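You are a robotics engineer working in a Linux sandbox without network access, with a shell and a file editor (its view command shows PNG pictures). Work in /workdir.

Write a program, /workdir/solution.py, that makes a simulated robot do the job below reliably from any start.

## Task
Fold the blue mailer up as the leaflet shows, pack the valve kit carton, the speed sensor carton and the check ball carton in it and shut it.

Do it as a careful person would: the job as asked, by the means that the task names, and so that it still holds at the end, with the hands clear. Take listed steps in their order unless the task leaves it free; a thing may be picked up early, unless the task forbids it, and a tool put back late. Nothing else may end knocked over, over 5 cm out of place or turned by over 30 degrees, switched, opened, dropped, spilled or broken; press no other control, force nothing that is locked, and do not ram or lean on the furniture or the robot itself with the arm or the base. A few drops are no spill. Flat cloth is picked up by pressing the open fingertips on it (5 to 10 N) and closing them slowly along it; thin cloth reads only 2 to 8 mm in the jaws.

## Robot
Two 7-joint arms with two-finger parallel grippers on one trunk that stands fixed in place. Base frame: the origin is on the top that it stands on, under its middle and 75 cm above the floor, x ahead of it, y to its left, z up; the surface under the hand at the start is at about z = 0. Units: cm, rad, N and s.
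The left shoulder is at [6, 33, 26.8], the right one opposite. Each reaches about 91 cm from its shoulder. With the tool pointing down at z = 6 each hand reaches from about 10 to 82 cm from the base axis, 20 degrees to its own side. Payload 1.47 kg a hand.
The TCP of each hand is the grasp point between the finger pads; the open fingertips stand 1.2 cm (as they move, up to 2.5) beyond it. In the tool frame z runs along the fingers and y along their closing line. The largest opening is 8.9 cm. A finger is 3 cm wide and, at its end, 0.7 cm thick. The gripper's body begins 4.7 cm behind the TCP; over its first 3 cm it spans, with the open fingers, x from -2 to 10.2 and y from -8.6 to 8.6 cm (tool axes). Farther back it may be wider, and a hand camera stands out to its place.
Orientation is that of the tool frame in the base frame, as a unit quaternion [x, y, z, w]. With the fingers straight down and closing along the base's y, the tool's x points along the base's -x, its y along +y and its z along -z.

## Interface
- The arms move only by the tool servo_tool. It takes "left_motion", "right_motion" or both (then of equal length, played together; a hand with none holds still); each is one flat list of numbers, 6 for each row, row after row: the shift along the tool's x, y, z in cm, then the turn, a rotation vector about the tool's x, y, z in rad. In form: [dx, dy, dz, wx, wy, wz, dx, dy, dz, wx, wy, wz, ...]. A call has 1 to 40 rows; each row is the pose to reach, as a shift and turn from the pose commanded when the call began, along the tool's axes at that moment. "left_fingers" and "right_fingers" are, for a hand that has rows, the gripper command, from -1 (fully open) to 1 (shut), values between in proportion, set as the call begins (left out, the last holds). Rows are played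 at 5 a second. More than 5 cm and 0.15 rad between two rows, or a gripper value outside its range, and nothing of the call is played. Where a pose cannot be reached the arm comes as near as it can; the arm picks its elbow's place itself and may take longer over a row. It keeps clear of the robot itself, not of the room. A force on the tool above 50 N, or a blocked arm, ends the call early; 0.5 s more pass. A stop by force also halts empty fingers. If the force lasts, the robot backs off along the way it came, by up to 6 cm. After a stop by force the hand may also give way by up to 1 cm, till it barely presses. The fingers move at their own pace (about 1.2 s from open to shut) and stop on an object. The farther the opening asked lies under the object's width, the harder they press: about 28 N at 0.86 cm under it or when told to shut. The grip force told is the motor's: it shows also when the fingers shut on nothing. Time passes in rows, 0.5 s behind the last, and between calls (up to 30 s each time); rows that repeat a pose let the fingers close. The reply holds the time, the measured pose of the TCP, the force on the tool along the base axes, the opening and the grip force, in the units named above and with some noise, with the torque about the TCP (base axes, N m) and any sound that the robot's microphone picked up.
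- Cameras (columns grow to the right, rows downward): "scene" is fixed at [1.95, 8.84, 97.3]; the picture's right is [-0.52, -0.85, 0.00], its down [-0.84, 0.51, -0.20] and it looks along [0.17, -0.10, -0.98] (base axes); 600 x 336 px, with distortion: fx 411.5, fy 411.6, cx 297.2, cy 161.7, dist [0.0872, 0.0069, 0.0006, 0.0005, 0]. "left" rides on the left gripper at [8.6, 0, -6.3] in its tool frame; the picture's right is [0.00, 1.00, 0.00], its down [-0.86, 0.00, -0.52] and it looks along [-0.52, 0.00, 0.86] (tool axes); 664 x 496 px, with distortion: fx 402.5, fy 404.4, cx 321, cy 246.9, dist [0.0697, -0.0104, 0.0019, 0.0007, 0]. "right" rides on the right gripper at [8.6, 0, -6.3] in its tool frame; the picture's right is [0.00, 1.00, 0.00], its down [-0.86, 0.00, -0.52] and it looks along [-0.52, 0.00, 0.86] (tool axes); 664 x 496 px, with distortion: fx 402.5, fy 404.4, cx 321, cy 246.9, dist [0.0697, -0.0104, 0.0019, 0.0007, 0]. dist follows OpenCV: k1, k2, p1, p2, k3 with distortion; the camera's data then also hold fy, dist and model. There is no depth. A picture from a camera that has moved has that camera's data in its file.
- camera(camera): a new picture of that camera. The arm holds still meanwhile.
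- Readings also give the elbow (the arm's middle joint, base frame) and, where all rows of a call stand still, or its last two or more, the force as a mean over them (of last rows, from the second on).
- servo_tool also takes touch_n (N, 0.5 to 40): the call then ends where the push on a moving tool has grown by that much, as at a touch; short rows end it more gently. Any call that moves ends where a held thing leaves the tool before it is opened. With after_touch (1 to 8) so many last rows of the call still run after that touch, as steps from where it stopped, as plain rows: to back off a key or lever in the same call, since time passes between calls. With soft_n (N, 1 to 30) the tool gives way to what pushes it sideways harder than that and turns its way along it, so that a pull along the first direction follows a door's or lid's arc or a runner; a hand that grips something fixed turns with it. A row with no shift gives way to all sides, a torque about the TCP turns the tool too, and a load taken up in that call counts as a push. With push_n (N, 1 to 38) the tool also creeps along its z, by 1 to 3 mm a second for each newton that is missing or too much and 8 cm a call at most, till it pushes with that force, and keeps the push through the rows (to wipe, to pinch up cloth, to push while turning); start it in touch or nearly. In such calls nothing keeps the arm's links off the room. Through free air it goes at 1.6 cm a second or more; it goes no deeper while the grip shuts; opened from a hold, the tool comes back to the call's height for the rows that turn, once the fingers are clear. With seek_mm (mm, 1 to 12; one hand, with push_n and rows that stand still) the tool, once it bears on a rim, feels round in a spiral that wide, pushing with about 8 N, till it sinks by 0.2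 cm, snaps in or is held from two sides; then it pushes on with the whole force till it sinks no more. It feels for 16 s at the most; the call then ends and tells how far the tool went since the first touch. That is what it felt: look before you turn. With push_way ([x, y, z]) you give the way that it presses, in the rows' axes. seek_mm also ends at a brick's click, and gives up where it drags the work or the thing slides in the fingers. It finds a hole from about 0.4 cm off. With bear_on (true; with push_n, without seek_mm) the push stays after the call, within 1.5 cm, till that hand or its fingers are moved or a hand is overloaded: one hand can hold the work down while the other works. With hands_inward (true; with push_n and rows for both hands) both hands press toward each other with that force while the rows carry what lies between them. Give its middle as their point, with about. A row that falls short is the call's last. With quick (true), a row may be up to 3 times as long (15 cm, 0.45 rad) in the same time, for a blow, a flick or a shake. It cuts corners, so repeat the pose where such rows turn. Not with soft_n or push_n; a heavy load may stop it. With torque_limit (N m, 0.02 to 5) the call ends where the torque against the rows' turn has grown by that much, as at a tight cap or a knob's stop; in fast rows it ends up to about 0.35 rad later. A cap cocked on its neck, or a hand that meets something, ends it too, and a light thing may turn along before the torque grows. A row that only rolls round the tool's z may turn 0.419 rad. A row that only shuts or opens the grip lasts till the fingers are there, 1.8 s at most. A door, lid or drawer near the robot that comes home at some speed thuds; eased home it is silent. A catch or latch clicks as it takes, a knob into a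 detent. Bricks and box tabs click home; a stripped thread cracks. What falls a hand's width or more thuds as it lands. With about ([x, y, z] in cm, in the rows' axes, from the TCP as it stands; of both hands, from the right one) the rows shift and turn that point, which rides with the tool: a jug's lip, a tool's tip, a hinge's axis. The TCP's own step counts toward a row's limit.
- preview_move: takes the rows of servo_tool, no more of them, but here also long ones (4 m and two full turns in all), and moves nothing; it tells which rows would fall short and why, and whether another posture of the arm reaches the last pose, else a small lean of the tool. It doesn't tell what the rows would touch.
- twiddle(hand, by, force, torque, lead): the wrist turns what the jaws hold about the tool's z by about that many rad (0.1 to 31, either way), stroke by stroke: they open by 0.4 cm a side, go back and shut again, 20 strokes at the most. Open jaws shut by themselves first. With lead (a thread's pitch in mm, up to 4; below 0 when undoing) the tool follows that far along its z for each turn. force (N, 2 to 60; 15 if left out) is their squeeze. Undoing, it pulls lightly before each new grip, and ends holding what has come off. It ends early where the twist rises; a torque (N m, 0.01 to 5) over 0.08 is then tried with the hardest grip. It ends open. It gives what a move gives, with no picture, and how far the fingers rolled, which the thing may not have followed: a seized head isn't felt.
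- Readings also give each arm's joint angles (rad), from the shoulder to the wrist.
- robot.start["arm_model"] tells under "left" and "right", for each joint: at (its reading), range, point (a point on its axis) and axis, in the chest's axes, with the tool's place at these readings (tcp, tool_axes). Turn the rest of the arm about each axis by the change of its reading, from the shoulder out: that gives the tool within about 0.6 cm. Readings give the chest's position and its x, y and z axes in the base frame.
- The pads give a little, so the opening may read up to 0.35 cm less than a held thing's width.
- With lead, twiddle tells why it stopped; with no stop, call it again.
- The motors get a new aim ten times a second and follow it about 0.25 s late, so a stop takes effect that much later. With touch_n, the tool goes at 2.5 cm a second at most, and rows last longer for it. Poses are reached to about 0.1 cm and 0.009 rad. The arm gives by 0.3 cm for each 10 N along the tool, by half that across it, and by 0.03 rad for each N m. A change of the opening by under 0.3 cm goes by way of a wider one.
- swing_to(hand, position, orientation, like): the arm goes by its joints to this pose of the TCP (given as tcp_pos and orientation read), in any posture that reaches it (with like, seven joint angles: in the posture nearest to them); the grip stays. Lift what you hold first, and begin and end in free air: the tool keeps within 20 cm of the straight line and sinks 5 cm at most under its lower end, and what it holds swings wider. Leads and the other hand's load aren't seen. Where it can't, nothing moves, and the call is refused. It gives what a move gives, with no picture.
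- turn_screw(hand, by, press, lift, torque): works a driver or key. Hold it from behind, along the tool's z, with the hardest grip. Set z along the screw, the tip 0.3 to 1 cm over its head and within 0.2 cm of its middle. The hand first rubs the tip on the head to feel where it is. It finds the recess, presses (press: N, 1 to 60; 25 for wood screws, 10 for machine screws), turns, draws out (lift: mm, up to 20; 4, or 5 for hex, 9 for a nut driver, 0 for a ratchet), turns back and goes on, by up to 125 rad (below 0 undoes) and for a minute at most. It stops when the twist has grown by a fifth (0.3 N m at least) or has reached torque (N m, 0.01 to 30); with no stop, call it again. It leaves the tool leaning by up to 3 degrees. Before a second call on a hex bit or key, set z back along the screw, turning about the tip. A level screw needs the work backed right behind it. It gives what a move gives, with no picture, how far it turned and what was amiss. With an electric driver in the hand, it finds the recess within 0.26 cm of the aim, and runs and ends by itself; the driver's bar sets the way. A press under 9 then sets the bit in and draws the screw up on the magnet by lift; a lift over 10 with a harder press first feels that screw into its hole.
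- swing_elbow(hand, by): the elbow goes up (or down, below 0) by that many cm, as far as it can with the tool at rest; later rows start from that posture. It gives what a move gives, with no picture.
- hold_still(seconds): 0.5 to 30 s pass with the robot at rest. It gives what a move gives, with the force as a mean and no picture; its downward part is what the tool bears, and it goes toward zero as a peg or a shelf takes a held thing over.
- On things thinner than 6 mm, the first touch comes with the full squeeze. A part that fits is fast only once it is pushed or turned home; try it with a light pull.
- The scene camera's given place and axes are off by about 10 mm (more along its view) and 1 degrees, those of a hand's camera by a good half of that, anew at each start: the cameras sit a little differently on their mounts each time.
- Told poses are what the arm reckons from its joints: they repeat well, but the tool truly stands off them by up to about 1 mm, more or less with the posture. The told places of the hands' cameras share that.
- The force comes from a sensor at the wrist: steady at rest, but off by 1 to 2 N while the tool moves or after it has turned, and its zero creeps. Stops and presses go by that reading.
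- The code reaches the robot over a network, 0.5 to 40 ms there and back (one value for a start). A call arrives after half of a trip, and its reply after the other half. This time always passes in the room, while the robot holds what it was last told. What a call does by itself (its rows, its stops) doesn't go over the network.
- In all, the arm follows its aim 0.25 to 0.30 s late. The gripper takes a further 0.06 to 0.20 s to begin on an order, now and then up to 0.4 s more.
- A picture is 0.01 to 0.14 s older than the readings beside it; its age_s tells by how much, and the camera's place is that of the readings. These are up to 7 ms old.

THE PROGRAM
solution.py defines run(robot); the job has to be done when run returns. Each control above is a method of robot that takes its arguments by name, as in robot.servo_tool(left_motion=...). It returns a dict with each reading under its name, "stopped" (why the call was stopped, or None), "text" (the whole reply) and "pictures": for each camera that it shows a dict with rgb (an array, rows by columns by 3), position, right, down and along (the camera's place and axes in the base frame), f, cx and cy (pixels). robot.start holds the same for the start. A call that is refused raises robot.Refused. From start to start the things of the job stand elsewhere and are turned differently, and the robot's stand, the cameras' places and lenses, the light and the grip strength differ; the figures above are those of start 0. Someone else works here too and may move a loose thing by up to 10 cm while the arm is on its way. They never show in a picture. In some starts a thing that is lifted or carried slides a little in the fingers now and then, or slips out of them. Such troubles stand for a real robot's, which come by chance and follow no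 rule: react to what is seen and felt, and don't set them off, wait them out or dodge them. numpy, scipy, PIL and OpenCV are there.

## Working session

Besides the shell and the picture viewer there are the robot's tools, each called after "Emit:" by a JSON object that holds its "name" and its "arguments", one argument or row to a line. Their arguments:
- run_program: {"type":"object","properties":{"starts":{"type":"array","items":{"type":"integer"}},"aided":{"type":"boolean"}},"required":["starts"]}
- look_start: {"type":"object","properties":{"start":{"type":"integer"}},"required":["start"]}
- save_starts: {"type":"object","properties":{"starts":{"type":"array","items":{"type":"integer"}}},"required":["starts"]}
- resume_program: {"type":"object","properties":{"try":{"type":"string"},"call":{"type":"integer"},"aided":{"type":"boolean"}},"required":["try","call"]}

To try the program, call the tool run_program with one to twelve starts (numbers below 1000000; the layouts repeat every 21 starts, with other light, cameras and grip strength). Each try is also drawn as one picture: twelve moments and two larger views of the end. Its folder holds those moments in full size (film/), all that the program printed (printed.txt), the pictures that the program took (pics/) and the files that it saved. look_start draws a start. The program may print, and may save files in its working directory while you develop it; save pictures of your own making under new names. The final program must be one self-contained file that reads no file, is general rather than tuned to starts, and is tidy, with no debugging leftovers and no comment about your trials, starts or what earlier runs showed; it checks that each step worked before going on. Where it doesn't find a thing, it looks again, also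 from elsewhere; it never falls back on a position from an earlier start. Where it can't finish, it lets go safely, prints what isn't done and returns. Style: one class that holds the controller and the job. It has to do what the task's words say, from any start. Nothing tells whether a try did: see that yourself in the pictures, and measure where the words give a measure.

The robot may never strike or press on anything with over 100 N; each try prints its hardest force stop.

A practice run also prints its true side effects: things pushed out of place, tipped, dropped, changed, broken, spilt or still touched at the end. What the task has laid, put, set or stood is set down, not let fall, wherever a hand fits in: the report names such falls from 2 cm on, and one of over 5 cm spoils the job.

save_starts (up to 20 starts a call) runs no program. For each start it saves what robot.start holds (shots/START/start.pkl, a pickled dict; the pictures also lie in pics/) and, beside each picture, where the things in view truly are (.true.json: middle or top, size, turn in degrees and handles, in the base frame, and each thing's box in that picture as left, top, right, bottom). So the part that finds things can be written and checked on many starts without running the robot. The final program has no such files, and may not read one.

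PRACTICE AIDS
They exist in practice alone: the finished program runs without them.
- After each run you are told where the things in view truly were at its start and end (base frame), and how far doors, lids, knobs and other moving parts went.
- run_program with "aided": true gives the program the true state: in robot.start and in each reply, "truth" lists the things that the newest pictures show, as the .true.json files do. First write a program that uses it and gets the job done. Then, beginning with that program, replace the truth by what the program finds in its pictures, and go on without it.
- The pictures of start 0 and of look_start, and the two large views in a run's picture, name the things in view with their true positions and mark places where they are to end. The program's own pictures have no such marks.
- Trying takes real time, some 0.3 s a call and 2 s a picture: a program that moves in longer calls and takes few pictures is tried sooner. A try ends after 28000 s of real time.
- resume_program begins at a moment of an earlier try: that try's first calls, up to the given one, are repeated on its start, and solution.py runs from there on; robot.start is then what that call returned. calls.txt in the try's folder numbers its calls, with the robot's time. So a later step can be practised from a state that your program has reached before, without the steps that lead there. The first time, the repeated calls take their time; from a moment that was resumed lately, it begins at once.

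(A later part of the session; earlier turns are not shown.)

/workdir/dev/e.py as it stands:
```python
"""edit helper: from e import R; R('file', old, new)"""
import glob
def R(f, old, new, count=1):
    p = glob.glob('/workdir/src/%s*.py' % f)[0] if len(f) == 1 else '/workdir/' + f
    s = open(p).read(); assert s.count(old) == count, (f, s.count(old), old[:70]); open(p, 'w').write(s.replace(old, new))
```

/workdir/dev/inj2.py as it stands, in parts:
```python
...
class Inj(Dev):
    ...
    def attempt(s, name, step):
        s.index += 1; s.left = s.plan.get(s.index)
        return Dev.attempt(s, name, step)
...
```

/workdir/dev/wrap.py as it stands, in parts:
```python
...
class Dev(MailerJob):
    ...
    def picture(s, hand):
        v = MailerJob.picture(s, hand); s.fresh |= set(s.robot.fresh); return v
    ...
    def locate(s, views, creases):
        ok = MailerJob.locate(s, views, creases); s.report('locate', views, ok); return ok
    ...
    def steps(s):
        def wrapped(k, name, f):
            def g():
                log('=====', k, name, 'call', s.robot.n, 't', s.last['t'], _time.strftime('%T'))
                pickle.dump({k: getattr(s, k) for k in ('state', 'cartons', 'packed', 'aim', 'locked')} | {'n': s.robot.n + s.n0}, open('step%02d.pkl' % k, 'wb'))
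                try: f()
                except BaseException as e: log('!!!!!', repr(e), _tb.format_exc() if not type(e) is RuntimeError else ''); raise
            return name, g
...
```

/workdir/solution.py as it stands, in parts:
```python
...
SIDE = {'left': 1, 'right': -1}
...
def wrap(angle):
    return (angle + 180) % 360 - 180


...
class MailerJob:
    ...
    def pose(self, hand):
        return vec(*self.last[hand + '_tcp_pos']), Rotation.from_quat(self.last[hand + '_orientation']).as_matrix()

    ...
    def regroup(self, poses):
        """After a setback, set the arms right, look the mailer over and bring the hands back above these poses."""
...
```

```bash
cd /workdir && cat > tmp/ed49.py <<'EOF'
from e import R
R('e', '''    def steps(self):
        return [
''', '''    def steps(self):
        """Each step's name, its method and the creases that a setback may leave at any angle."""
        return [
''')
R('e', "('fold the front wall', self.fold_front_wall),", "('fold the front wall', self.fold_front_wall, 'front'),")
R('e', "('fold the back wall', self.fold_back_wall),", "('fold the back wall', self.fold_back_wall, 'back'),")
R('e', "('fold the right side wall', self.fold_first_side),", "('fold the right side wall', self.fold_first_side, 'right outer'),")
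R('e', "('fold the left side wall', self.fold_second_side),", "('fold the left side wall', self.fold_second_side, 'left outer'),")
R('e', "('shut the lid', self.shut_lid)]", "('shut the lid', self.shut_lid, 'lid', 'flap')]")
R('e', '''        self.holder = {}
        for hand in ('right', 'left'):
            self.aim[hand] = point, axes = self.pose(hand)
''', '''        holder_last = sorted(('right', 'left'), key=lambda hand: hand in self.holder)
        self.holder = {}
        for hand in holder_last:
            self.aim[hand] = point, axes = self.pose(hand)
''')
R('e', "def regroup(self, poses):", "def regroup(self, poses, creases):")
R('e', '''        self.locate([self.picture(hand) for hand in SIDE], {})
        for hand, (point, axes) in poses.items():''', '''        self.locate([self.picture(hand) for hand in SIDE], dict.fromkeys(creases, (0, 100)))
        for hand, (point, axes) in poses.items():''')
R('e', "def attempt(self, name, step):", "def attempt(self, name, step, *creases):")
R('e', "self.regroup(poses)", "self.regroup(poses, creases)")
R('e', '''", ".join(name for name, _ in steps)''', '''", ".join(step[0] for step in steps)''')
R('dev/wrap.py', "def wrapped(k, name, f):", "def wrapped(k, name, f, *rest):")
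R('dev/wrap.py', "return name, g", "return (name, g, *rest)")
R('dev/inj2.py', "def attempt(s, name, step):", "def attempt(s, name, step, *rest):")
R('dev/inj2.py', "return Dev.attempt(s, name, step)", "return Dev.attempt(s, name, step, *rest)")
EOF
PYTHONPATH=dev python3 tmp/ed49.py && dev/b && awk 'length>120' solution.py | wc -l && mkdir -p bak/097b && cp src/*.py bak/097b/ && cat dev/s dev/c dev/g
```

```text
0
#!/bin/bash
# dev/s [run]: one-glance summary of each try of a run
cd /workdir; n=${1:-$(ls runs | tail -1 | cut -d_ -f1)}
for d in runs/${n}_*; do echo "## $d $(grep '^=====' $d/log.txt | tail -1 | cut -c6-60) | $(tail -1 $d/log.txt | cut -c1-30)"; grep -h "^!!!!!\|FAILED\|passed its limit\|blocked\|thud\|SIDE" $d/log.txt | cut -c1-${2:-170} | head -${3:-6}; done
#!/bin/bash
# dev/c run start step [width]: compact log of one step
awk -v k=$3 '$1=="====="{on=($2==k)} on' /workdir/runs/$1_start$2/log.txt | sed -E 's/<[^ ]*//; s/stopped in row ([0-9]+) \((left|right) hand\): /STOP\1 /; s/ was asked.*(as far along as|as far a|as far along a)//; s/; the commanded pose is now.*one//; s/the held thing left the tool/LEFT/; s/\. +/ /g; s/\.\]/]/; s/ +/ /g; s/ J\[[^]]*\]//; s/:[0-9]+ ([lr]) / \1 /; s/-0([] ])/0\1/g; s/\[ /[/g; s/ \]/]/g' | cut -c1-${4:-130}
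#!/bin/bash
# dev/g run start from to [width]: log lines of calls from..to
awk -v a=$3 -v b=$4 '{n=($1=="*")?$2:$1; if (n ~ /^[0-9]+$/) cur=n+0; if (cur>=a && cur<=b) print}' /workdir/runs/$1_start$2/log.txt | sed -E 's/<[^ ]*//; s/stopped in row ([0-9]+) \((left|right) hand\): /STOP\1 /; s/ was asked; the commanded pose now lies on the row.s line, as far along as//; s/; the commanded pose is now the measured one//; s/\. +/ /g; s/\.\]/]/; s/ +/ /g' | cut -c1-${5:-150}
```

```bash
cd /workdir && tail -3 solution.py && grep -c "class " solution.py
```

```text
def run(robot):
    MailerJob(robot).run()
1
```

Emit:
{"name": "run_program", "arguments": {
  "starts": [135,136,137,138,139,140,141,142,143,144,145,146]
}}

```text
start 135: the program ran to its end; ended at 812 s after 394 calls; force stops 0; side effects: none; picture: runs/098_start135/film.png
truly, at the start (base frame, cm): blue mailer middle [12.7, -15.6, 0.2], turned -80.0 degrees; valve kit carton middle [20.2, 16.1, 0.9], turned 125.0 degrees; blue mailer inside top [13.1, -15.5, 0.3], turned -80.0 degrees; speed sensor carton middle [31.6, -39.7, 0.9], turned 7.0 degrees; check ball carton middle [26.2, -32.6, 0.8], turned 164.0 degrees; leaflet middle [51.4, -7.9, 13.3], turned -94.0 degrees; blue mailer tuck flap middle [37.3, -11.2, 0.2], turned to 0.0 degrees (shut 90.0, open 0.0); blue mailer lid middle [29.4, -12.6, 0.2], turned to 0.0 degrees (shut 90.0, open 0.0); blue mailer left lid wing middle [27.5, -2.3, 0.2], turned to 0.0 degrees (shut 90.0, open 0.0); blue mailer right lid wing middle [31.2, -23.0, 0.2], turned to 0.0 degrees (shut 90.0, open 0.0); blue mailer back wall middle [21.1, -14.1, 0.2], turned to -0.0 degrees (shut 90.0, open 0.0); blue mailer left back ear middle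 [19.0, -2.9, 0.2], turned to -0.0 degrees (shut 90.0, open 0.0); blue mailer right back ear middle [22.9, -25.3, 0.2], turned to -0.0 degrees (shut 90.0, open 0.0); blue mailer right inner wall middle [16.1, -34.7, 0.2], turned to -0.0 degrees (shut 90.0, open 0.0); blue mailer right wall top middle [15.5, -31.4, 0.2], turned to -0.0 degrees (shut 90.0, open 0.0); blue mailer left outer wall middle [10.5, -3.3, 0.2], turned to 0.0 degrees (shut 90.0, open 0.0)
truly, at the end (base frame, cm): blue mailer middle [24.6, 0.5, 0.2], turned -91.0 degrees; blue mailer left wall top middle [24.8, 9.5, 6.5], turned to 81.0 degrees (shut 90.0, open 0.0); blue mailer left lid wing middle [25.5, 8.5, 3.9], turned to 94.3 degrees (shut 90.0, open 0.0); blue mailer lid middle [25.3, 0.5, 6.2], turned to 97.1 degrees (shut 90.0, open 0.0); blue mailer left inner wall middle [24.8, 9.1, 3.5], turned to 98.3 degrees (shut 90.0, open 0.0); blue mailer left front ear middle [21.7, 9.6, 3.2], turned to 89.5 degrees (shut 90.0, open 0.0); blue mailer left outer wall middle [24.8, 9.8, 3.3], turned to 89.6 degrees (shut 90.0, open 0.0); blue mailer right wall top middle [24.5, -8.5, 6.5], turned to 85.6 degrees (shut 90.0, open 0.0); blue mailer left back ear middle [28.1, 9.4, 3.3], turned to 89.4 degrees (shut 90.0, open 0.0); blue mailer front wall middle [19.2, 0.6, 3.3], turned to 89.0 degrees (shut 90.0, open 0.0); blue mailer tuck flap middle [19.8, 0.6, 3.2], turned to 81.9 degrees (shut 90.0, open 0.0); blue mailer right outer wall middle [24.5, -8.9, 3.3], turned to 89.5 degrees (shut 90.0, open 0.0); blue mailer right lid wing middle [25.2, -7.5, 3.9], turned to 95.8 degrees (shut 90.0, open 0.0); blue mailer right inner wall middle [24.5, -8.1, 3.4], turned to 93.7 degrees (shut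 90.0, open 0.0); blue mailer right back ear middle [27.7, -8.6, 3.3], turned to 89.4 degrees (shut 90.0, open 0.0); blue mailer back wall middle [30.3, 0.4, 3.3], turned to 85.4 degrees (shut 90.0, open 0.0)
truly, parts that move: blue mailer tuck flap turns from 90 (shut) to 0 (open) degrees: 0 at the start, 0 to 111.4 on the way, 81.9 at the end; blue mailer lid turns from 90 (shut) to 0 (open) degrees: 0 at the start, -0.8 to 97.1 on the way, 97.1 at the end; blue mailer left lid wing turns from 90 (shut) to 0 (open) degrees: 0 at the start, 0 to 172 on the way, 94.3 at the end; blue mailer right lid wing turns from 90 (shut) to 0 (open) degrees: 0 at the start, 0 to 172 on the way, 95.8 at the end; blue mailer back wall turns from 90 (shut) to 0 (open) degrees: -0 at the start, -0 to 148.1 on the way, 85.4 at the end; blue mailer left back ear turns from 90 (shut) to 0 (open) degrees: -0 at the start, -28.4 to 146.5 on the way, 89.4 at the end; blue mailer right back ear turns from 90 (shut) to 0 (open) degrees: -0 at the start, -28.4 to 148 on the way, 89.4 at the end; blue mailer right inner wall turns from 90 (shut) to 0 (open) degrees: -0 at the start, -0 to 110.6 on the way, 93.7 at the end

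start 136: the program ran to its end; ended at 815 s after 381 calls; force stops 0; side effects: none; picture: runs/098_start136/film.png
truly, at the start (base frame, cm): blue mailer middle [9.3, -16.0, 0.2], turned -101.0 degrees; valve kit carton middle [29.0, 18.9, 0.9], turned -112.0 degrees; blue mailer inside top [9.7, -16.1, 0.3], turned -101.0 degrees; speed sensor carton middle [33.0, -44.5, 0.9], turned 6.0 degrees; check ball carton middle [40.2, -33.7, 0.8], turned 141.0 degrees; leaflet middle [50.0, 5.3, 13.3], turned -85.0 degrees; blue mailer left lid wing middle [27.9, -8.8, 0.2], turned to 0.0 degrees (shut 90.0, open 0.0); blue mailer tuck flap middle [33.9, -20.6, 0.2], turned to 0.0 degrees (shut 90.0, open 0.0); blue mailer lid middle [26.0, -19.2, 0.2], turned to 0.0 degrees (shut 90.0, open 0.0); blue mailer left back ear middle [19.7, -6.4, 0.2], turned to 0.0 degrees (shut 90.0, open 0.0); blue mailer back wall middle [17.8, -17.6, 0.2], turned to -0.0 degrees (shut 90.0, open 0.0); blue mailer right lid wing middle [24.1, -29.5, 0.2], turned to 0.0 degrees (shut 90.0, open 0.0); blue mailer left inner wall middle [12.9, 3.1, 0.2], turned to -0.0 degrees (shut 90.0, open 0.0); blue mailer left wall top middle [12.3, -0.3, 0.2], turned to -0.0 degrees (shut 90.0, open 0.0); blue mailer left outer wall middle [11.6, -3.7, 0.2], turned to 0.0 degrees (shut 90.0, open 0.0); blue mailer right back ear middle [15.5, -28.8, 0.2], turned to -0.0 degrees (shut 90.0, open 0.0)
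truly, at the end (base frame, cm): blue mailer left wall top middle [25.1, 9.6, 6.5], turned to 81.3 degrees (shut 90.0, open 0.0); blue mailer left lid wing middle [25.1, 8.6, 3.9], turned to 94.7 degrees (shut 90.0, open 0.0); blue mailer lid middle [24.9, 0.5, 6.2], turned to 91.3 degrees (shut 90.0, open 0.0); blue mailer left inner wall middle [25.1, 9.2, 3.5], turned to 98.0 degrees (shut 90.0, open 0.0); blue mailer left front ear middle [22.0, 9.6, 3.2], turned to 89.5 degrees (shut 90.0, open 0.0); blue mailer left outer wall middle [25.1, 9.9, 3.3], turned to 89.6 degrees (shut 90.0, open 0.0); blue mailer right wall top middle [24.7, -8.5, 6.5], turned to 80.8 degrees (shut 90.0, open 0.0); blue mailer front wall middle [19.4, 0.6, 3.3], turned to 89.1 degrees (shut 90.0, open 0.0); blue mailer tuck flap middle [19.7, 0.6, 3.2], turned to 88.3 degrees (shut 90.0, open 0.0); blue mailer right outer wall middle [24.7, -8.8, 3.3], turned to 89.6 degrees (shut 90.0, open 0.0); blue mailer back wall middle [30.2, 0.4, 3.3], turned to 91.2 degrees (shut 90.0, open 0.0); blue mailer right lid wing middle [24.8, -7.4, 3.9], turned to 96.3 degrees (shut 90.0, open 0.0); blue mailer right inner wall middle [24.7, -8.1, 3.5], turned to 98.5 degrees (shut 90.0, open 0.0); blue mailer right front ear middle [21.6, -8.4, 3.2], turned to 89.5 degrees (shut 90.0, open 0.0); leaflet middle [50.3, 5.6, 13.3], turned -86.0 degrees
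truly, parts that move: blue mailer left lid wing turns from 90 (shut) to 0 (open) degrees: 0 at the start, 0 to 172 on the way, 94.7 at the end; blue mailer tuck flap turns from 90 (shut) to 0 (open) degrees: 0 at the start, -0.1 to 116 on the way, 88.3 at the end; blue mailer lid turns from 90 (shut) to 0 (open) degrees: 0 at the start, -1 to 91.3 on the way, 91.3 at the end; blue mailer left back ear turns from 90 (shut) to 0 (open) degrees: 0 at the start, -10.4 to 147.7 on the way, 89.5 at the end; blue mailer back wall turns from 90 (shut) to 0 (open) degrees: -0 at the start, -0.1 to 147.5 on the way, 91.2 at the end; blue mailer right lid wing turns from 90 (shut) to 0 (open) degrees: 0 at the start, 0 to 172 on the way, 96.3 at the end; blue mailer left inner wall turns from 90 (shut) to 0 (open) degrees: -0 at the start, -0.2 to 109.9 on the way, 98 at the end; blue mailer left wall top turns from 90 (shut) to 0 (open) degrees: -0 at the start, -0.3 to 97.9 on the way, 81.3 at the end

start 137: the program ran to its end; ended at 779 s after 378 calls; force stops 0; side effects: none; picture: runs/098_start137/film.png
truly, at the start (base frame, cm): blue mailer middle [4.5, -16.5, 0.2], turned -78.0 degrees; valve kit carton middle [28.7, 22.5, 0.9], turned 180.0 degrees; blue mailer inside top [4.9, -16.4, 0.3], turned -78.0 degrees; speed sensor carton middle [31.1, -30.3, 0.9], turned -170.0 degrees; check ball carton middle [22.6, -32.1, 0.8], turned 109.0 degrees; leaflet middle [52.7, 5.5, 13.3], turned -89.0 degrees; blue mailer tuck flap middle [28.9, -11.1, 0.2], turned to 0.0 degrees (shut 90.0, open 0.0); blue mailer lid middle [21.1, -12.9, 0.2], turned to 0.0 degrees (shut 90.0, open 0.0); blue mailer left lid wing middle [18.8, -2.6,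 0.2], turned to 0.0 degrees (shut 90.0, open 0.0); blue mailer right lid wing middle [23.3, -23.1, 0.2], turned to 0.0 degrees (shut 90.0, open 0.0)
truly, at the end (base frame, cm): blue mailer middle [25.0, 0.5, 0.2], turned -92.0 degrees; blue mailer left wall top middle [25.4, 9.5, 6.5], turned to 80.7 degrees (shut 90.0, open 0.0); blue mailer left lid wing middle [25.5, 8.5, 3.9], turned to 94.5 degrees (shut 90.0, open 0.0); blue mailer lid middle [25.1, 0.5, 6.2], turned to 91.3 degrees (shut 90.0, open 0.0); blue mailer left inner wall middle [25.4, 9.1, 3.5], turned to 98.6 degrees (shut 90.0, open 0.0); blue mailer left front ear middle [22.4, 9.6, 3.2], turned to 89.5 degrees (shut 90.0, open 0.0); blue mailer left outer wall middle [25.4, 9.8, 3.3], turned to 89.6 degrees (shut 90.0, open 0.0); blue mailer right wall top middle [24.7, -8.5, 6.5], turned to 81.9 degrees (shut 90.0, open 0.0); blue mailer front wall middle [19.6, 0.7, 3.3], turned to 89.2 degrees (shut 90.0, open 0.0); blue mailer tuck flap middle [19.9, 0.7, 3.2], turned to 88.3 degrees (shut 90.0, open 0.0); blue mailer right outer wall middle [24.6, -8.8, 3.3], turned to 89.6 degrees (shut 90.0, open 0.0); blue mailer right lid wing middle [24.8, -7.4, 3.9], turned to 96.2 degrees (shut 90.0, open 0.0); blue mailer right inner wall middle [24.7, -8.1, 3.5], turned to 97.3 degrees (shut 90.0, open 0.0); blue mailer back wall middle [30.4, 0.3, 3.3], turned to 91.2 degrees (shut 90.0, open 0.0); blue mailer right front ear middle [21.6, -8.4, 3.2], turned to 89.5 degrees (shut 90.0, open 0.0); leaflet middle [52.7, 5.5, 13.3], turned -89.0 degrees
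truly, parts that move: blue mailer tuck flap turns from 90 (shut) to 0 (open) degrees: 0 at the start, 0 to 115.3 on the way, 88.3 at the end; blue mailer lid turns from 90 (shut) to 0 (open) degrees: 0 at the start, -0.9 to 91.3 on the way, 91.3 at the end; blue mailer left lid wing turns from 90 (shut) to 0 (open) degrees: 0 at the start, 0 to 172 on the way, 94.5 at the end; blue mailer right lid wing turns from 90 (shut) to 0 (open) degrees: 0 at the start, 0 to 172 on the way, 96.2 at the end; blue mailer right inner wall turns from 90 (shut) to 0 (open) degrees: -0 at the start, -0 to 110.4 on the way, 97.3 at the end; blue mailer right back ear turns from 90 (shut) to 0 (open) degrees: -0 at the start, -28.3 to 146.5 on the way, 89.5 at the end; blue mailer back wall turns from 90 (shut) to 0 (open) degrees: -0 at the start, -0.1 to 148.1 on the way, 91.2 at the end; blue mailer right outer wall turns from 90 (shut) to 0 (open) degrees: 0 at the start, -0.8 to 90.4 on the way, 89.6 at the end

start 138: the program ran to its end; ended at 779 s after 372 calls; force stops 0; side effects: none; picture: runs/098_start138/film.png
truly, at the start (base frame, cm): blue mailer middle [11.0, -15.5, 0.2], turned -77.0 degrees; valve kit carton middle [27.2, 9.6, 0.9], turned 36.0 degrees; blue mailer inside top [11.4, -15.4, 0.3], turned -77.0 degrees; speed sensor carton middle [8.5, -52.0, 0.9], turned 0.0 degrees; check ball carton middle [20.5, -44.4, 0.8], turned 4.0 degrees; leaflet middle [50.5, -11.0, 13.3], turned -94.0 degrees; blue mailer tuck flap middle [35.3, -10.1, 0.2], turned to 0.0 degrees (shut 90.0, open 0.0); blue mailer lid middle [27.5, -11.8, 0.2], turned to 0.0 degrees (shut 90.0, open 0.0); blue mailer left lid wing middle [25.2, -1.5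, 0.2], turned to 0.0 degrees (shut 90.0, open 0.0); blue mailer right lid wing middle [29.8, -22.1, 0.2], turned to 0.0 degrees (shut 90.0, open 0.0); blue mailer back wall middle [19.3, -13.6, 0.2], turned to -0.0 degrees (shut 90.0, open 0.0); blue mailer left back ear middle [16.7, -2.6, 0.2], turned to -0.0 degrees (shut 90.0, open 0.0)
truly, at the end (base frame, cm): blue mailer left wall top middle [24.8, 9.4, 6.5], turned to 81.3 degrees (shut 90.0, open 0.0); blue mailer left lid wing middle [24.9, 8.5, 3.9], turned to 93.3 degrees (shut 90.0, open 0.0); blue mailer lid middle [24.7, 0.4, 6.2], turned to 91.3 degrees (shut 90.0, open 0.0); blue mailer left inner wall middle [24.8, 9.1, 3.5], turned to 98.0 degrees (shut 90.0, open 0.0); blue mailer left outer wall middle [24.8, 9.8, 3.3], turned to 89.6 degrees (shut 90.0, open 0.0); blue mailer right wall top middle [24.6, -8.6, 6.5], turned to 81.9 degrees (shut 90.0, open 0.0); blue mailer front wall middle [19.2, 0.5, 3.3], turned to 89.1 degrees (shut 90.0, open 0.0); blue mailer tuck flap middle [19.5, 0.5, 3.2], turned to 88.3 degrees (shut 90.0, open 0.0); blue mailer right outer wall middle [24.6, -8.9, 3.3], turned to 89.6 degrees (shut 90.0, open 0.0); blue mailer right lid wing middle [24.7, -7.5, 3.9], turned to 95.8 degrees (shut 90.0, open 0.0); blue mailer right inner wall middle [24.6, -8.2, 3.5], turned to 97.3 degrees (shut 90.0, open 0.0); blue mailer back wall middle [30.0, 0.4, 3.3], turned to 91.2 degrees (shut 90.0, open 0.0); blue mailer right front ear middle [21.5, -8.5, 3.2], turned to 89.5 degrees (shut 90.0, open 0.0); leaflet middle [50.5, -11.0, 13.3], turned -94.0 degrees
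truly, parts that move: blue mailer tuck flap turns from 90 (shut) to 0 (open) degrees: 0 at the start, 0 to 118 on the way, 88.3 at the end; blue mailer lid turns from 90 (shut) to 0 (open) degrees: 0 at the start, -0.4 to 91.3 on the way, 91.3 at the end; blue mailer left lid wing turns from 90 (shut) to 0 (open) degrees: 0 at the start, 0 to 172 on the way, 93.3 at the end; blue mailer right lid wing turns from 90 (shut) to 0 (open) degrees: 0 at the start, 0 to 172 on the way, 95.8 at the end; blue mailer back wall turns from 90 (shut) to 0 (open) degrees: -0 at the start, -0.1 to 148.4 on the way, 91.2 at the end; blue mailer left back ear turns from 90 (shut) to 0 (open) degrees: -0 at the start, -30.2 to 147 on the way, 89.5 at the end; blue mailer right inner wall turns from 90 (shut) to 0 (open) degrees: -0 at the start, -0 to 110.1 on the way, 97.3 at the end; blue mailer front wall turns from 90 (shut) to 0 (open) degrees: -0 at the start, -0 to 148.3 on the way, 89.1 at the end

start 139: the program ran to its end; ended at 806 s after 379 calls; force stops 0; side effects: none; picture: runs/098_start139/film.png
truly, at the start (base frame, cm): blue mailer middle [9.0, 17.0, 0.2], turned -82.0 degrees; valve kit carton middle [25.6, 42.0, 0.9], turned -56.0 degrees; blue mailer inside top [9.4, 17.0, 0.3], turned -82.0 degrees; speed sensor carton middle [27.3, -4.1, 0.9], turned -45.0 degrees; check ball carton middle [16.4, -12.9, 0.8], turned 162.0 degrees; leaflet middle [49.5, 19.2, 13.3], turned -89.0 degrees; blue mailer right lid wing middle [27.3, 9.0, 0.2], turned to 0.0 degrees (shut 90.0, open 0.0); blue mailer tuck flap middle [33.7, 20.6, 0.2], turned to 0.0 degrees (shut 90.0, open 0.0); blue mailer lid middle [25.8, 19.4, 0.2], turned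 to 0.0 degrees (shut 90.0, open 0.0); blue mailer right back ear middle [19.0, 6.9, 0.2], turned to -0.0 degrees (shut 90.0, open 0.0); blue mailer left lid wing middle [24.2, 29.8, 0.2], turned to 0.0 degrees (shut 90.0, open 0.0); blue mailer back wall middle [17.5, 18.2, 0.2], turned to -0.0 degrees (shut 90.0, open 0.0)
truly, at the end (base frame, cm): blue mailer left wall top middle [24.6, 9.4, 6.5], turned to 81.0 degrees (shut 90.0, open 0.0); blue mailer left lid wing middle [24.7, 8.4, 3.9], turned to 94.2 degrees (shut 90.0, open 0.0); blue mailer lid middle [24.5, 0.4, 6.2], turned to 91.3 degrees (shut 90.0, open 0.0); blue mailer left inner wall middle [24.6, 9.0, 3.5], turned to 98.3 degrees (shut 90.0, open 0.0); blue mailer left outer wall middle [24.7, 9.8, 3.3], turned to 89.6 degrees (shut 90.0, open 0.0); blue mailer right wall top middle [24.3, -8.6, 6.5], turned to 81.1 degrees (shut 90.0, open 0.0); blue mailer front wall middle [19.0, 0.5, 3.3], turned to 89.1 degrees (shut 90.0, open 0.0); blue mailer tuck flap middle [19.3, 0.5, 3.2], turned to 88.3 degrees (shut 90.0, open 0.0); blue mailer right outer wall middle [24.3, -8.9, 3.3], turned to 89.6 degrees (shut 90.0, open 0.0); blue mailer right lid wing middle [24.4, -7.6, 3.9], turned to 95.1 degrees (shut 90.0, open 0.0); blue mailer right inner wall middle [24.3, -8.2, 3.5], turned to 98.2 degrees (shut 90.0, open 0.0); blue mailer back wall middle [29.8, 0.3, 3.3], turned to 91.2 degrees (shut 90.0, open 0.0); blue mailer right front ear middle [21.3, -8.6, 3.2], turned to 89.5 degrees (shut 90.0, open 0.0); leaflet middle [49.5, 19.2, 13.3], turned -89.0 degrees
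truly, parts that move: blue mailer right lid wing turns from 90 (shut) to 0 (open) degrees: 0 at the start, 0 to 172 on the way, 95.1 at the end; blue mailer tuck flap turns from 90 (shut) to 0 (open) degrees: 0 at the start, 0 to 124 on the way, 88.3 at the end; blue mailer lid turns from 90 (shut) to 0 (open) degrees: 0 at the start, -0.6 to 91.3 on the way, 91.3 at the end; blue mailer right back ear turns from 90 (shut) to 0 (open) degrees: -0 at the start, -28.7 to 148.7 on the way, 89.5 at the end; blue mailer left lid wing turns from 90 (shut) to 0 (open) degrees: 0 at the start, 0 to 172 on the way, 94.2 at the end; blue mailer back wall turns from 90 (shut) to 0 (open) degrees: -0 at the start, -0 to 148.2 on the way, 91.2 at the end; blue mailer left back ear turns from 90 (shut) to 0 (open) degrees: -0 at the start, -28.7 to 145 on the way, 89.5 at the end; blue mailer left outer wall turns from 90 (shut) to 0 (open) degrees: 0 at the start, 0 to 90.3 on the way, 89.6 at the end

start 140: the program ran to its end; ended at 1021 s after 494 calls; force stops 1, the hardest at 50 N; side effects: none; picture: runs/098_start140/film.png
truly, at the start (base frame, cm): blue mailer middle [10.9, 14.5, 0.2], turned -86.0 degrees; blue mailer inside top [11.3, 14.6, 0.3], turned -86.0 degrees; speed sensor carton middle [26.2, -4.8, 0.9], turned -10.0 degrees; check ball carton middle [4.3, -13.4, 0.8], turned 77.0 degrees; leaflet middle [51.4, 9.3, 13.3], turned -92.0 degrees; blue mailer right lid wing middle [28.6, 5.3, 0.2], turned to 0.0 degrees (shut 90.0, open 0.0); blue mailer tuck flap middle [35.8, 16.4, 0.2], turned to 0.0 degrees (shut 90.0, open 0.0); blue mailer lid middle [27.8, 15.8, 0.2], turned to 0.0 degrees (shut 90.0, open 0.0); blue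 mailer right back ear middle [20.1, 3.8, 0.2], turned to -0.0 degrees (shut 90.0, open 0.0); blue mailer back wall middle [19.4, 15.2, 0.2], turned to -0.0 degrees (shut 90.0, open 0.0); blue mailer left lid wing middle [27.0, 26.3, 0.2], turned to 0.0 degrees (shut 90.0, open 0.0); blue mailer right wall top middle [12.1, -1.4, 0.2], turned to -0.0 degrees (shut 90.0, open 0.0); blue mailer right inner wall middle [12.3, -4.8, 0.2], turned to -0.0 degrees (shut 90.0, open 0.0); blue mailer right outer wall middle [11.8, 2.1, 0.2], turned to 0.0 degrees (shut 90.0, open 0.0)
truly, at the end (base frame, cm): blue mailer left wall top middle [24.9, 9.8, 6.5], turned to 81.7 degrees (shut 90.0, open 0.0); blue mailer left lid wing middle [25.0, 8.9, 3.9], turned to 93.5 degrees (shut 90.0, open 0.0); blue mailer lid middle [24.8, 0.8, 6.2], turned to 91.3 degrees (shut 90.0, open 0.0); blue mailer left inner wall middle [24.9, 9.5, 3.5], turned to 97.5 degrees (shut 90.0, open 0.0); blue mailer left front ear middle [21.9, 9.9, 3.2], turned to 89.5 degrees (shut 90.0, open 0.0); blue mailer left outer wall middle [24.9, 10.2, 3.3], turned to 89.6 degrees (shut 90.0, open 0.0); blue mailer right wall top middle [24.6, -8.2, 6.5], turned to 82.0 degrees (shut 90.0, open 0.0); blue mailer front wall middle [19.3, 0.9, 3.3], turned to 89.1 degrees (shut 90.0, open 0.0); blue mailer tuck flap middle [19.6, 0.9, 3.2], turned to 88.3 degrees (shut 90.0, open 0.0); blue mailer right outer wall middle [24.6, -8.5, 3.3], turned to 89.6 degrees (shut 90.0, open 0.0); blue mailer right lid wing middle [24.7, -7.1, 3.9], turned to 96.1 degrees (shut 90.0, open 0.0); blue mailer right inner wall middle [24.6, -7.8, 3.5], turned to 97.3 degrees (shut 90.0, open 0.0); blue mailer back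 wall middle [30.1, 0.7, 3.3], turned to 91.2 degrees (shut 90.0, open 0.0); blue mailer right front ear middle [21.5, -8.1, 3.2], turned to 89.5 degrees (shut 90.0, open 0.0); leaflet middle [51.4, 9.3, 13.3], turned -92.0 degrees
truly, parts that move: blue mailer right lid wing turns from 90 (shut) to 0 (open) degrees: 0 at the start, 0 to 172 on the way, 96.1 at the end; blue mailer tuck flap turns from 90 (shut) to 0 (open) degrees: 0 at the start, -0.1 to 113.6 on the way, 88.3 at the end; blue mailer lid turns from 90 (shut) to 0 (open) degrees: 0 at the start, -1.4 to 91.3 on the way, 91.3 at the end; blue mailer right back ear turns from 90 (shut) to 0 (open) degrees: -0 at the start, -27.7 to 147.6 on the way, 89.5 at the end; blue mailer back wall turns from 90 (shut) to 0 (open) degrees: -0 at the start, -0.1 to 147.6 on the way, 91.2 at the end; blue mailer left lid wing turns from 90 (shut) to 0 (open) degrees: 0 at the start, 0 to 172 on the way, 93.5 at the end; blue mailer right wall top turns from 90 (shut) to 0 (open) degrees: -0 at the start, -0.5 to 91.7 on the way, 82 at the end; blue mailer right inner wall turns from 90 (shut) to 0 (open) degrees: -0 at the start, -0 to 109.9 on the way, 97.3 at the end

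start 141: the program ran to its end; ended at 811 s after 381 calls; force stops 0; side effects: none; picture: runs/098_start141/film.png
truly, at the start (base frame, cm): blue mailer middle [6.6, 15.3, 0.2], turned -90.0 degrees; valve kit carton middle [18.7, 43.6, 0.9], turned 101.0 degrees; blue mailer inside top [7.0, 15.3, 0.3], turned -90.0 degrees; speed sensor carton middle [18.8, -8.7, 0.9], turned -86.0 degrees; leaflet middle [50.5, 18.1, 13.3], turned -86.0 degrees; blue mailer tuck flap middle [31.6, 15.5, 0.2], turned to 0.0 degrees (shut 90.0, open 0.0); blue mailer lid middle [23.5, 15.4, 0.2], turned to 0.0 degrees (shut 90.0, open 0.0); blue mailer left lid wing middle [23.5, 25.9, 0.2], turned to 0.0 degrees (shut 90.0, open 0.0); blue mailer right back ear middle [15.1, 4.0, 0.2], turned to -0.0 degrees (shut 90.0, open 0.0); blue mailer back wall middle [15.2, 15.3, 0.2], turned to -0.0 degrees (shut 90.0, open 0.0); blue mailer left back ear middle [14.9, 26.7, 0.2], turned to -0.0 degrees (shut 90.0, open 0.0)
truly, at the end (base frame, cm): blue mailer left wall top middle [24.9, 9.5, 6.5], turned to 81.5 degrees (shut 90.0, open 0.0); blue mailer left lid wing middle [25.0, 8.5, 3.9], turned to 94.3 degrees (shut 90.0, open 0.0); blue mailer lid middle [24.8, 0.5, 6.2], turned to 91.3 degrees (shut 90.0, open 0.0); blue mailer left inner wall middle [24.9, 9.1, 3.5], turned to 97.8 degrees (shut 90.0, open 0.0); blue mailer left outer wall middle [24.9, 9.9, 3.3], turned to 89.6 degrees (shut 90.0, open 0.0); blue mailer right wall top middle [24.5, -8.5, 6.5], turned to 81.3 degrees (shut 90.0, open 0.0); blue mailer front wall middle [19.3, 0.6, 3.3], turned to 89.1 degrees (shut 90.0, open 0.0); blue mailer tuck flap middle [19.6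, 0.6, 3.2], turned to 88.3 degrees (shut 90.0, open 0.0); blue mailer right outer wall middle [24.5, -8.8, 3.3], turned to 89.6 degrees (shut 90.0, open 0.0); blue mailer right lid wing middle [24.7, -7.4, 3.9], turned to 97.2 degrees (shut 90.0, open 0.0); blue mailer right inner wall middle [24.6, -8.1, 3.5], turned to 98.0 degrees (shut 90.0, open 0.0); blue mailer back wall middle [30.1, 0.4, 3.3], turned to 91.2 degrees (shut 90.0, open 0.0); blue mailer right front ear middle [21.5, -8.4, 3.2], turned to 89.5 degrees (shut 90.0, open 0.0); leaflet middle [50.5, 18.1, 13.3], turned -86.0 degrees
truly, parts that move: blue mailer tuck flap turns from 90 (shut) to 0 (open) degrees: 0 at the start, 0 to 113.2 on the way, 88.3 at the end; blue mailer lid turns from 90 (shut) to 0 (open) degrees: 0 at the start, -0.7 to 91.3 on the way, 91.3 at the end; blue mailer left lid wing turns from 90 (shut) to 0 (open) degrees: 0 at the start, 0 to 172 on the way, 94.3 at the end; blue mailer right back ear turns from 90 (shut) to 0 (open) degrees: -0 at the start, -29.4 to 149.1 on the way, 89.5 at the end; blue mailer back wall turns from 90 (shut) to 0 (open) degrees: -0 at the start, -0.1 to 148.2 on the way, 91.2 at the end; blue mailer left back ear turns from 90 (shut) to 0 (open) degrees: -0 at the start, -29.4 to 145 on the way, 89.5 at the end; blue mailer left inner wall turns from 90 (shut) to 0 (open) degrees: -0 at the start, -0 to 110 on the way, 97.8 at the end; blue mailer left outer wall turns from 90 (shut) to 0 (open) degrees: 0 at the start, 0 to 90.4 on the way, 89.6 at the end

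start 142: the program ran to its end; ended at 859 s after 408 calls; force stops 0; side effects: none; picture: runs/098_start142/film.png
truly, at the start (base frame, cm): blue mailer middle [14.8, 8.8, 0.2], turned -89.0 degrees; valve kit carton middle [27.3, 35.5, 0.9], turned -65.0 degrees; blue mailer inside top [15.2, 8.8, 0.3], turned -89.0 degrees; speed sensor carton middle [24.7, -26.9, 0.9], turned 114.0 degrees; check ball carton middle [26.3, -39.0, 0.8], turned 81.0 degrees; leaflet middle [52.4, 11.2, 13.3], turned -92.0 degrees; blue mailer left lid wing middle [31.5, 19.8, 0.2], turned to 0.0 degrees (shut 90.0, open 0.0); blue mailer tuck flap middle [39.8, 9.4, 0.2], turned to 0.0 degrees (shut 90.0, open 0.0); blue mailer lid middle [31.8, 9.2, 0.2], turned to 0.0 degrees (shut 90.0, open 0.0); blue mailer left back ear middle [22.9, 20.4, 0.2], turned to -0.0 degrees (shut 90.0, open 0.0); blue mailer right lid wing middle [32.0, -1.3, 0.2], turned to 0.0 degrees (shut 90.0, open 0.0); blue mailer back wall middle [23.4, 9.0, 0.2], turned to -0.0 degrees (shut 90.0, open 0.0); blue mailer right back ear middle [23.5, -2.4, 0.2], turned to -0.0 degrees (shut 90.0, open 0.0); blue mailer right inner wall middle [15.3, -10.6, 0.2], turned to -0.0 degrees (shut 90.0, open 0.0); blue mailer left outer wall middle [14.5, 21.3, 0.2], turned to 0.0 degrees (shut 90.0, open 0.0); blue mailer left wall top middle [14.4, 24.8, 0.2], turned to -0.0 degrees (shut 90.0, open 0.0)
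truly, at the end (base frame, cm): blue mailer left wall top middle [25.0, 9.4, 6.5], turned to 81.3 degrees (shut 90.0, open 0.0); blue mailer left lid wing middle [25.1, 8.4, 3.9], turned to 94.6 degrees (shut 90.0, open 0.0); blue mailer lid middle [24.9, 0.4, 6.2], turned to 91.3 degrees (shut 90.0, open 0.0); blue mailer left inner wall middle [25.0, 9.0, 3.5], turned to 97.9 degrees (shut 90.0, open 0.0); blue mailer left front ear middle [22.0, 9.5, 3.2], turned to 89.5 degrees (shut 90.0, open 0.0); blue mailer left outer wall middle [25.1, 9.8, 3.3], turned to 89.6 degrees (shut 90.0, open 0.0); blue mailer right wall top middle [24.7, -8.6, 6.5], turned to 81.6 degrees (shut 90.0, open 0.0); blue mailer front wall middle [19.4, 0.5, 3.3], turned to 89.1 degrees (shut 90.0, open 0.0); blue mailer tuck flap middle [19.7, 0.5, 3.2], turned to 88.3 degrees (shut 90.0, open 0.0); blue mailer right outer wall middle [24.7, -8.9, 3.3], turned to 89.6 degrees (shut 90.0, open 0.0); blue mailer right lid wing middle [24.8, -7.6, 3.9], turned to 95.8 degrees (shut 90.0, open 0.0); blue mailer right inner wall middle [24.7, -8.2, 3.5], turned to 97.6 degrees (shut 90.0, open 0.0); blue mailer back wall middle [30.2, 0.3, 3.3], turned to 91.2 degrees (shut 90.0, open 0.0); blue mailer right front ear middle [21.6, -8.5, 3.2], turned to 89.5 degrees (shut 90.0, open 0.0); leaflet middle [52.4, 11.2, 13.3], turned -92.0 degrees
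truly, parts that move: blue mailer left lid wing turns from 90 (shut) to 0 (open) degrees: 0 at the start, -0.1 to 172 on the way, 94.6 at the end; blue mailer tuck flap turns from 90 (shut) to 0 (open) degrees: 0 at the start, 0 to 116.7 on the way, 88.3 at the end; blue mailer lid turns from 90 (shut) to 0 (open) degrees: 0 at the start, -0.9 to 91.3 on the way, 91.3 at the end; blue mailer left back ear turns from 90 (shut) to 0 (open) degrees: -0 at the start, -31.6 to 148.3 on the way, 89.5 at the end; blue mailer right lid wing turns from 90 (shut) to 0 (open) degrees: 0 at the start, -0.1 to 172 on the way, 95.8 at the end; blue mailer back wall turns from 90 (shut) to 0 (open) degrees: -0 at the start, -0 to 148.8 on the way, 91.2 at the end; blue mailer right back ear turns from 90 (shut) to 0 (open) degrees: -0 at the start, -31.6 to 146.6 on the way, 89.5 at the end; blue mailer right inner wall turns from 90 (shut) to 0 (open) degrees: -0 at the start, -0 to 110 on the way, 97.6 at the end

start 143: the program ran to its end; ended at 812 s after 381 calls; force stops 0; side effects: none; picture: runs/098_start143/film.png
truly, at the start (base frame, cm): blue mailer middle [9.8, 15.1, 0.2], turned -91.0 degrees; valve kit carton middle [23.8, 34.3, 0.9], turned 75.0 degrees; blue mailer inside top [10.2, 15.1, 0.3], turned -91.0 degrees; speed sensor carton middle [31.3, -5.6, 0.9], turned -39.0 degrees; check ball carton middle [7.4, -19.0, 0.8], turned -4.0 degrees; leaflet middle [50.4, 18.6, 13.3], turned -90.0 degrees; blue mailer tuck flap middle [34.7, 14.7, 0.2], turned to 0.0 degrees (shut 90.0, open 0.0); blue mailer right lid wing middle [26.6, 4.3, 0.2], turned to 0.0 degrees (shut 90.0, open 0.0); blue mailer lid middle [26.7, 14.8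, 0.2], turned to 0.0 degrees (shut 90.0, open 0.0); blue mailer left lid wing middle [26.9, 25.3, 0.2], turned to 0.0 degrees (shut 90.0, open 0.0); blue mailer back wall middle [18.4, 14.9, 0.2], turned to -0.0 degrees (shut 90.0, open 0.0); blue mailer right back ear middle [18.0, 3.6, 0.2], turned to -0.0 degrees (shut 90.0, open 0.0); blue mailer left back ear middle [18.4, 26.3, 0.2], turned to -0.0 degrees (shut 90.0, open 0.0); blue mailer left inner wall middle [10.1, 34.5, 0.2], turned to -0.0 degrees (shut 90.0, open 0.0); blue mailer left outer wall middle [10.0, 27.6, 0.2], turned to 0.0 degrees (shut 90.0, open 0.0)
truly, at the end (base frame, cm): blue mailer middle [24.5, 0.4, 0.2], turned -91.0 degrees; blue mailer left wall top middle [24.6, 9.5, 6.5], turned to 81.4 degrees (shut 90.0, open 0.0); blue mailer left lid wing middle [24.7, 8.5, 3.9], turned to 93.9 degrees (shut 90.0, open 0.0); blue mailer lid middle [24.5, 0.4, 6.2], turned to 91.3 degrees (shut 90.0, open 0.0); blue mailer left inner wall middle [24.6, 9.1, 3.5], turned to 97.9 degrees (shut 90.0, open 0.0); blue mailer left outer wall middle [24.6, 9.8, 3.3], turned to 89.6 degrees (shut 90.0, open 0.0); blue mailer right wall top middle [24.4, -8.6, 6.5], turned to 81.8 degrees (shut 90.0, open 0.0); blue mailer front wall middle [19.1, 0.5, 3.3], turned to 89.1 degrees (shut 90.0, open 0.0); blue mailer tuck flap middle [19.4, 0.5, 3.2], turned to 88.3 degrees (shut 90.0, open 0.0); blue mailer right outer wall middle [24.4, -8.9, 3.3], turned to 89.6 degrees (shut 90.0, open 0.0); blue mailer right lid wing middle [24.5, -7.5, 3.9], turned to 96.4 degrees (shut 90.0, open 0.0); blue mailer back wall middle [29.8, 0.4, 3.3], turned to 91.2 degrees (shut 90.0, open 0.0); blue mailer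 right inner wall middle [24.4, -8.2, 3.5], turned to 97.5 degrees (shut 90.0, open 0.0); blue mailer right front ear middle [21.3, -8.5, 3.2], turned to 89.5 degrees (shut 90.0, open 0.0); leaflet middle [50.4, 18.6, 13.3], turned -90.0 degrees
truly, parts that move: blue mailer tuck flap turns from 90 (shut) to 0 (open) degrees: 0 at the start, 0 to 113.6 on the way, 88.3 at the end; blue mailer right lid wing turns from 90 (shut) to 0 (open) degrees: 0 at the start, 0 to 172 on the way, 96.4 at the end; blue mailer lid turns from 90 (shut) to 0 (open) degrees: 0 at the start, -0.7 to 91.3 on the way, 91.3 at the end; blue mailer left lid wing turns from 90 (shut) to 0 (open) degrees: 0 at the start, 0 to 172 on the way, 93.9 at the end; blue mailer back wall turns from 90 (shut) to 0 (open) degrees: -0 at the start, -0 to 148.5 on the way, 91.2 at the end; blue mailer right back ear turns from 90 (shut) to 0 (open) degrees: -0 at the start, -30 to 147.3 on the way, 89.5 at the end; blue mailer left back ear turns from 90 (shut) to 0 (open) degrees: -0 at the start, -30 to 145.1 on the way, 89.5 at the end; blue mailer left inner wall turns from 90 (shut) to 0 (open) degrees: -0 at the start, -0 to 108.8 on the way, 97.9 at the end

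start 144: the program ran to its end; ended at 767 s after 367 calls; force stops 0; side effects: none; picture: runs/098_start144/film.png
truly, at the start (base frame, cm): blue mailer middle [13.3, 14.3, 0.2], turned -108.0 degrees; valve kit carton middle [33.1, 47.9, 0.9], turned -45.0 degrees; blue mailer inside top [13.7, 14.2, 0.3], turned -108.0 degrees; speed sensor carton middle [26.8, -11.4, 0.9], turned 97.0 degrees; check ball carton middle [10.4, -14.6, 0.8], turned -129.0 degrees; leaflet middle [51.3, 18.5, 13.3], turned -92.0 degrees; blue mailer tuck flap middle [37.1, 6.7, 0.2], turned to 0.0 degrees (shut 90.0, open 0.0); blue mailer lid middle [29.4, 9.2, 0.2], turned to 0.0 degrees (shut 90.0, open 0.0); blue mailer left lid wing middle [32.7, 19.2, 0.2], turned to 0.0 degrees (shut 90.0, open 0.0); blue mailer right lid wing middle [26.2, -0.9, 0.2], turned to 0.0 degrees (shut 90.0, open 0.0); blue mailer back wall middle [21.5, 11.7, 0.2], turned to -0.0 degrees (shut 90.0, open 0.0); blue mailer left back ear middle [24.8, 22.6, 0.2], turned to -0.0 degrees (shut 90.0, open 0.0); blue mailer right back ear middle [17.8, 0.9, 0.2], turned to -0.0 degrees (shut 90.0, open 0.0); blue mailer left inner wall middle [19.2, 32.8, 0.2], turned to -0.0 degrees (shut 90.0, open 0.0); blue mailer left wall top middle [18.2, 29.6, 0.2], turned to -0.0 degrees (shut 90.0, open 0.0); blue mailer left outer wall middle [17.1, 26.2, 0.2], turned to 0.0 degrees (shut 90.0, open 0.0)
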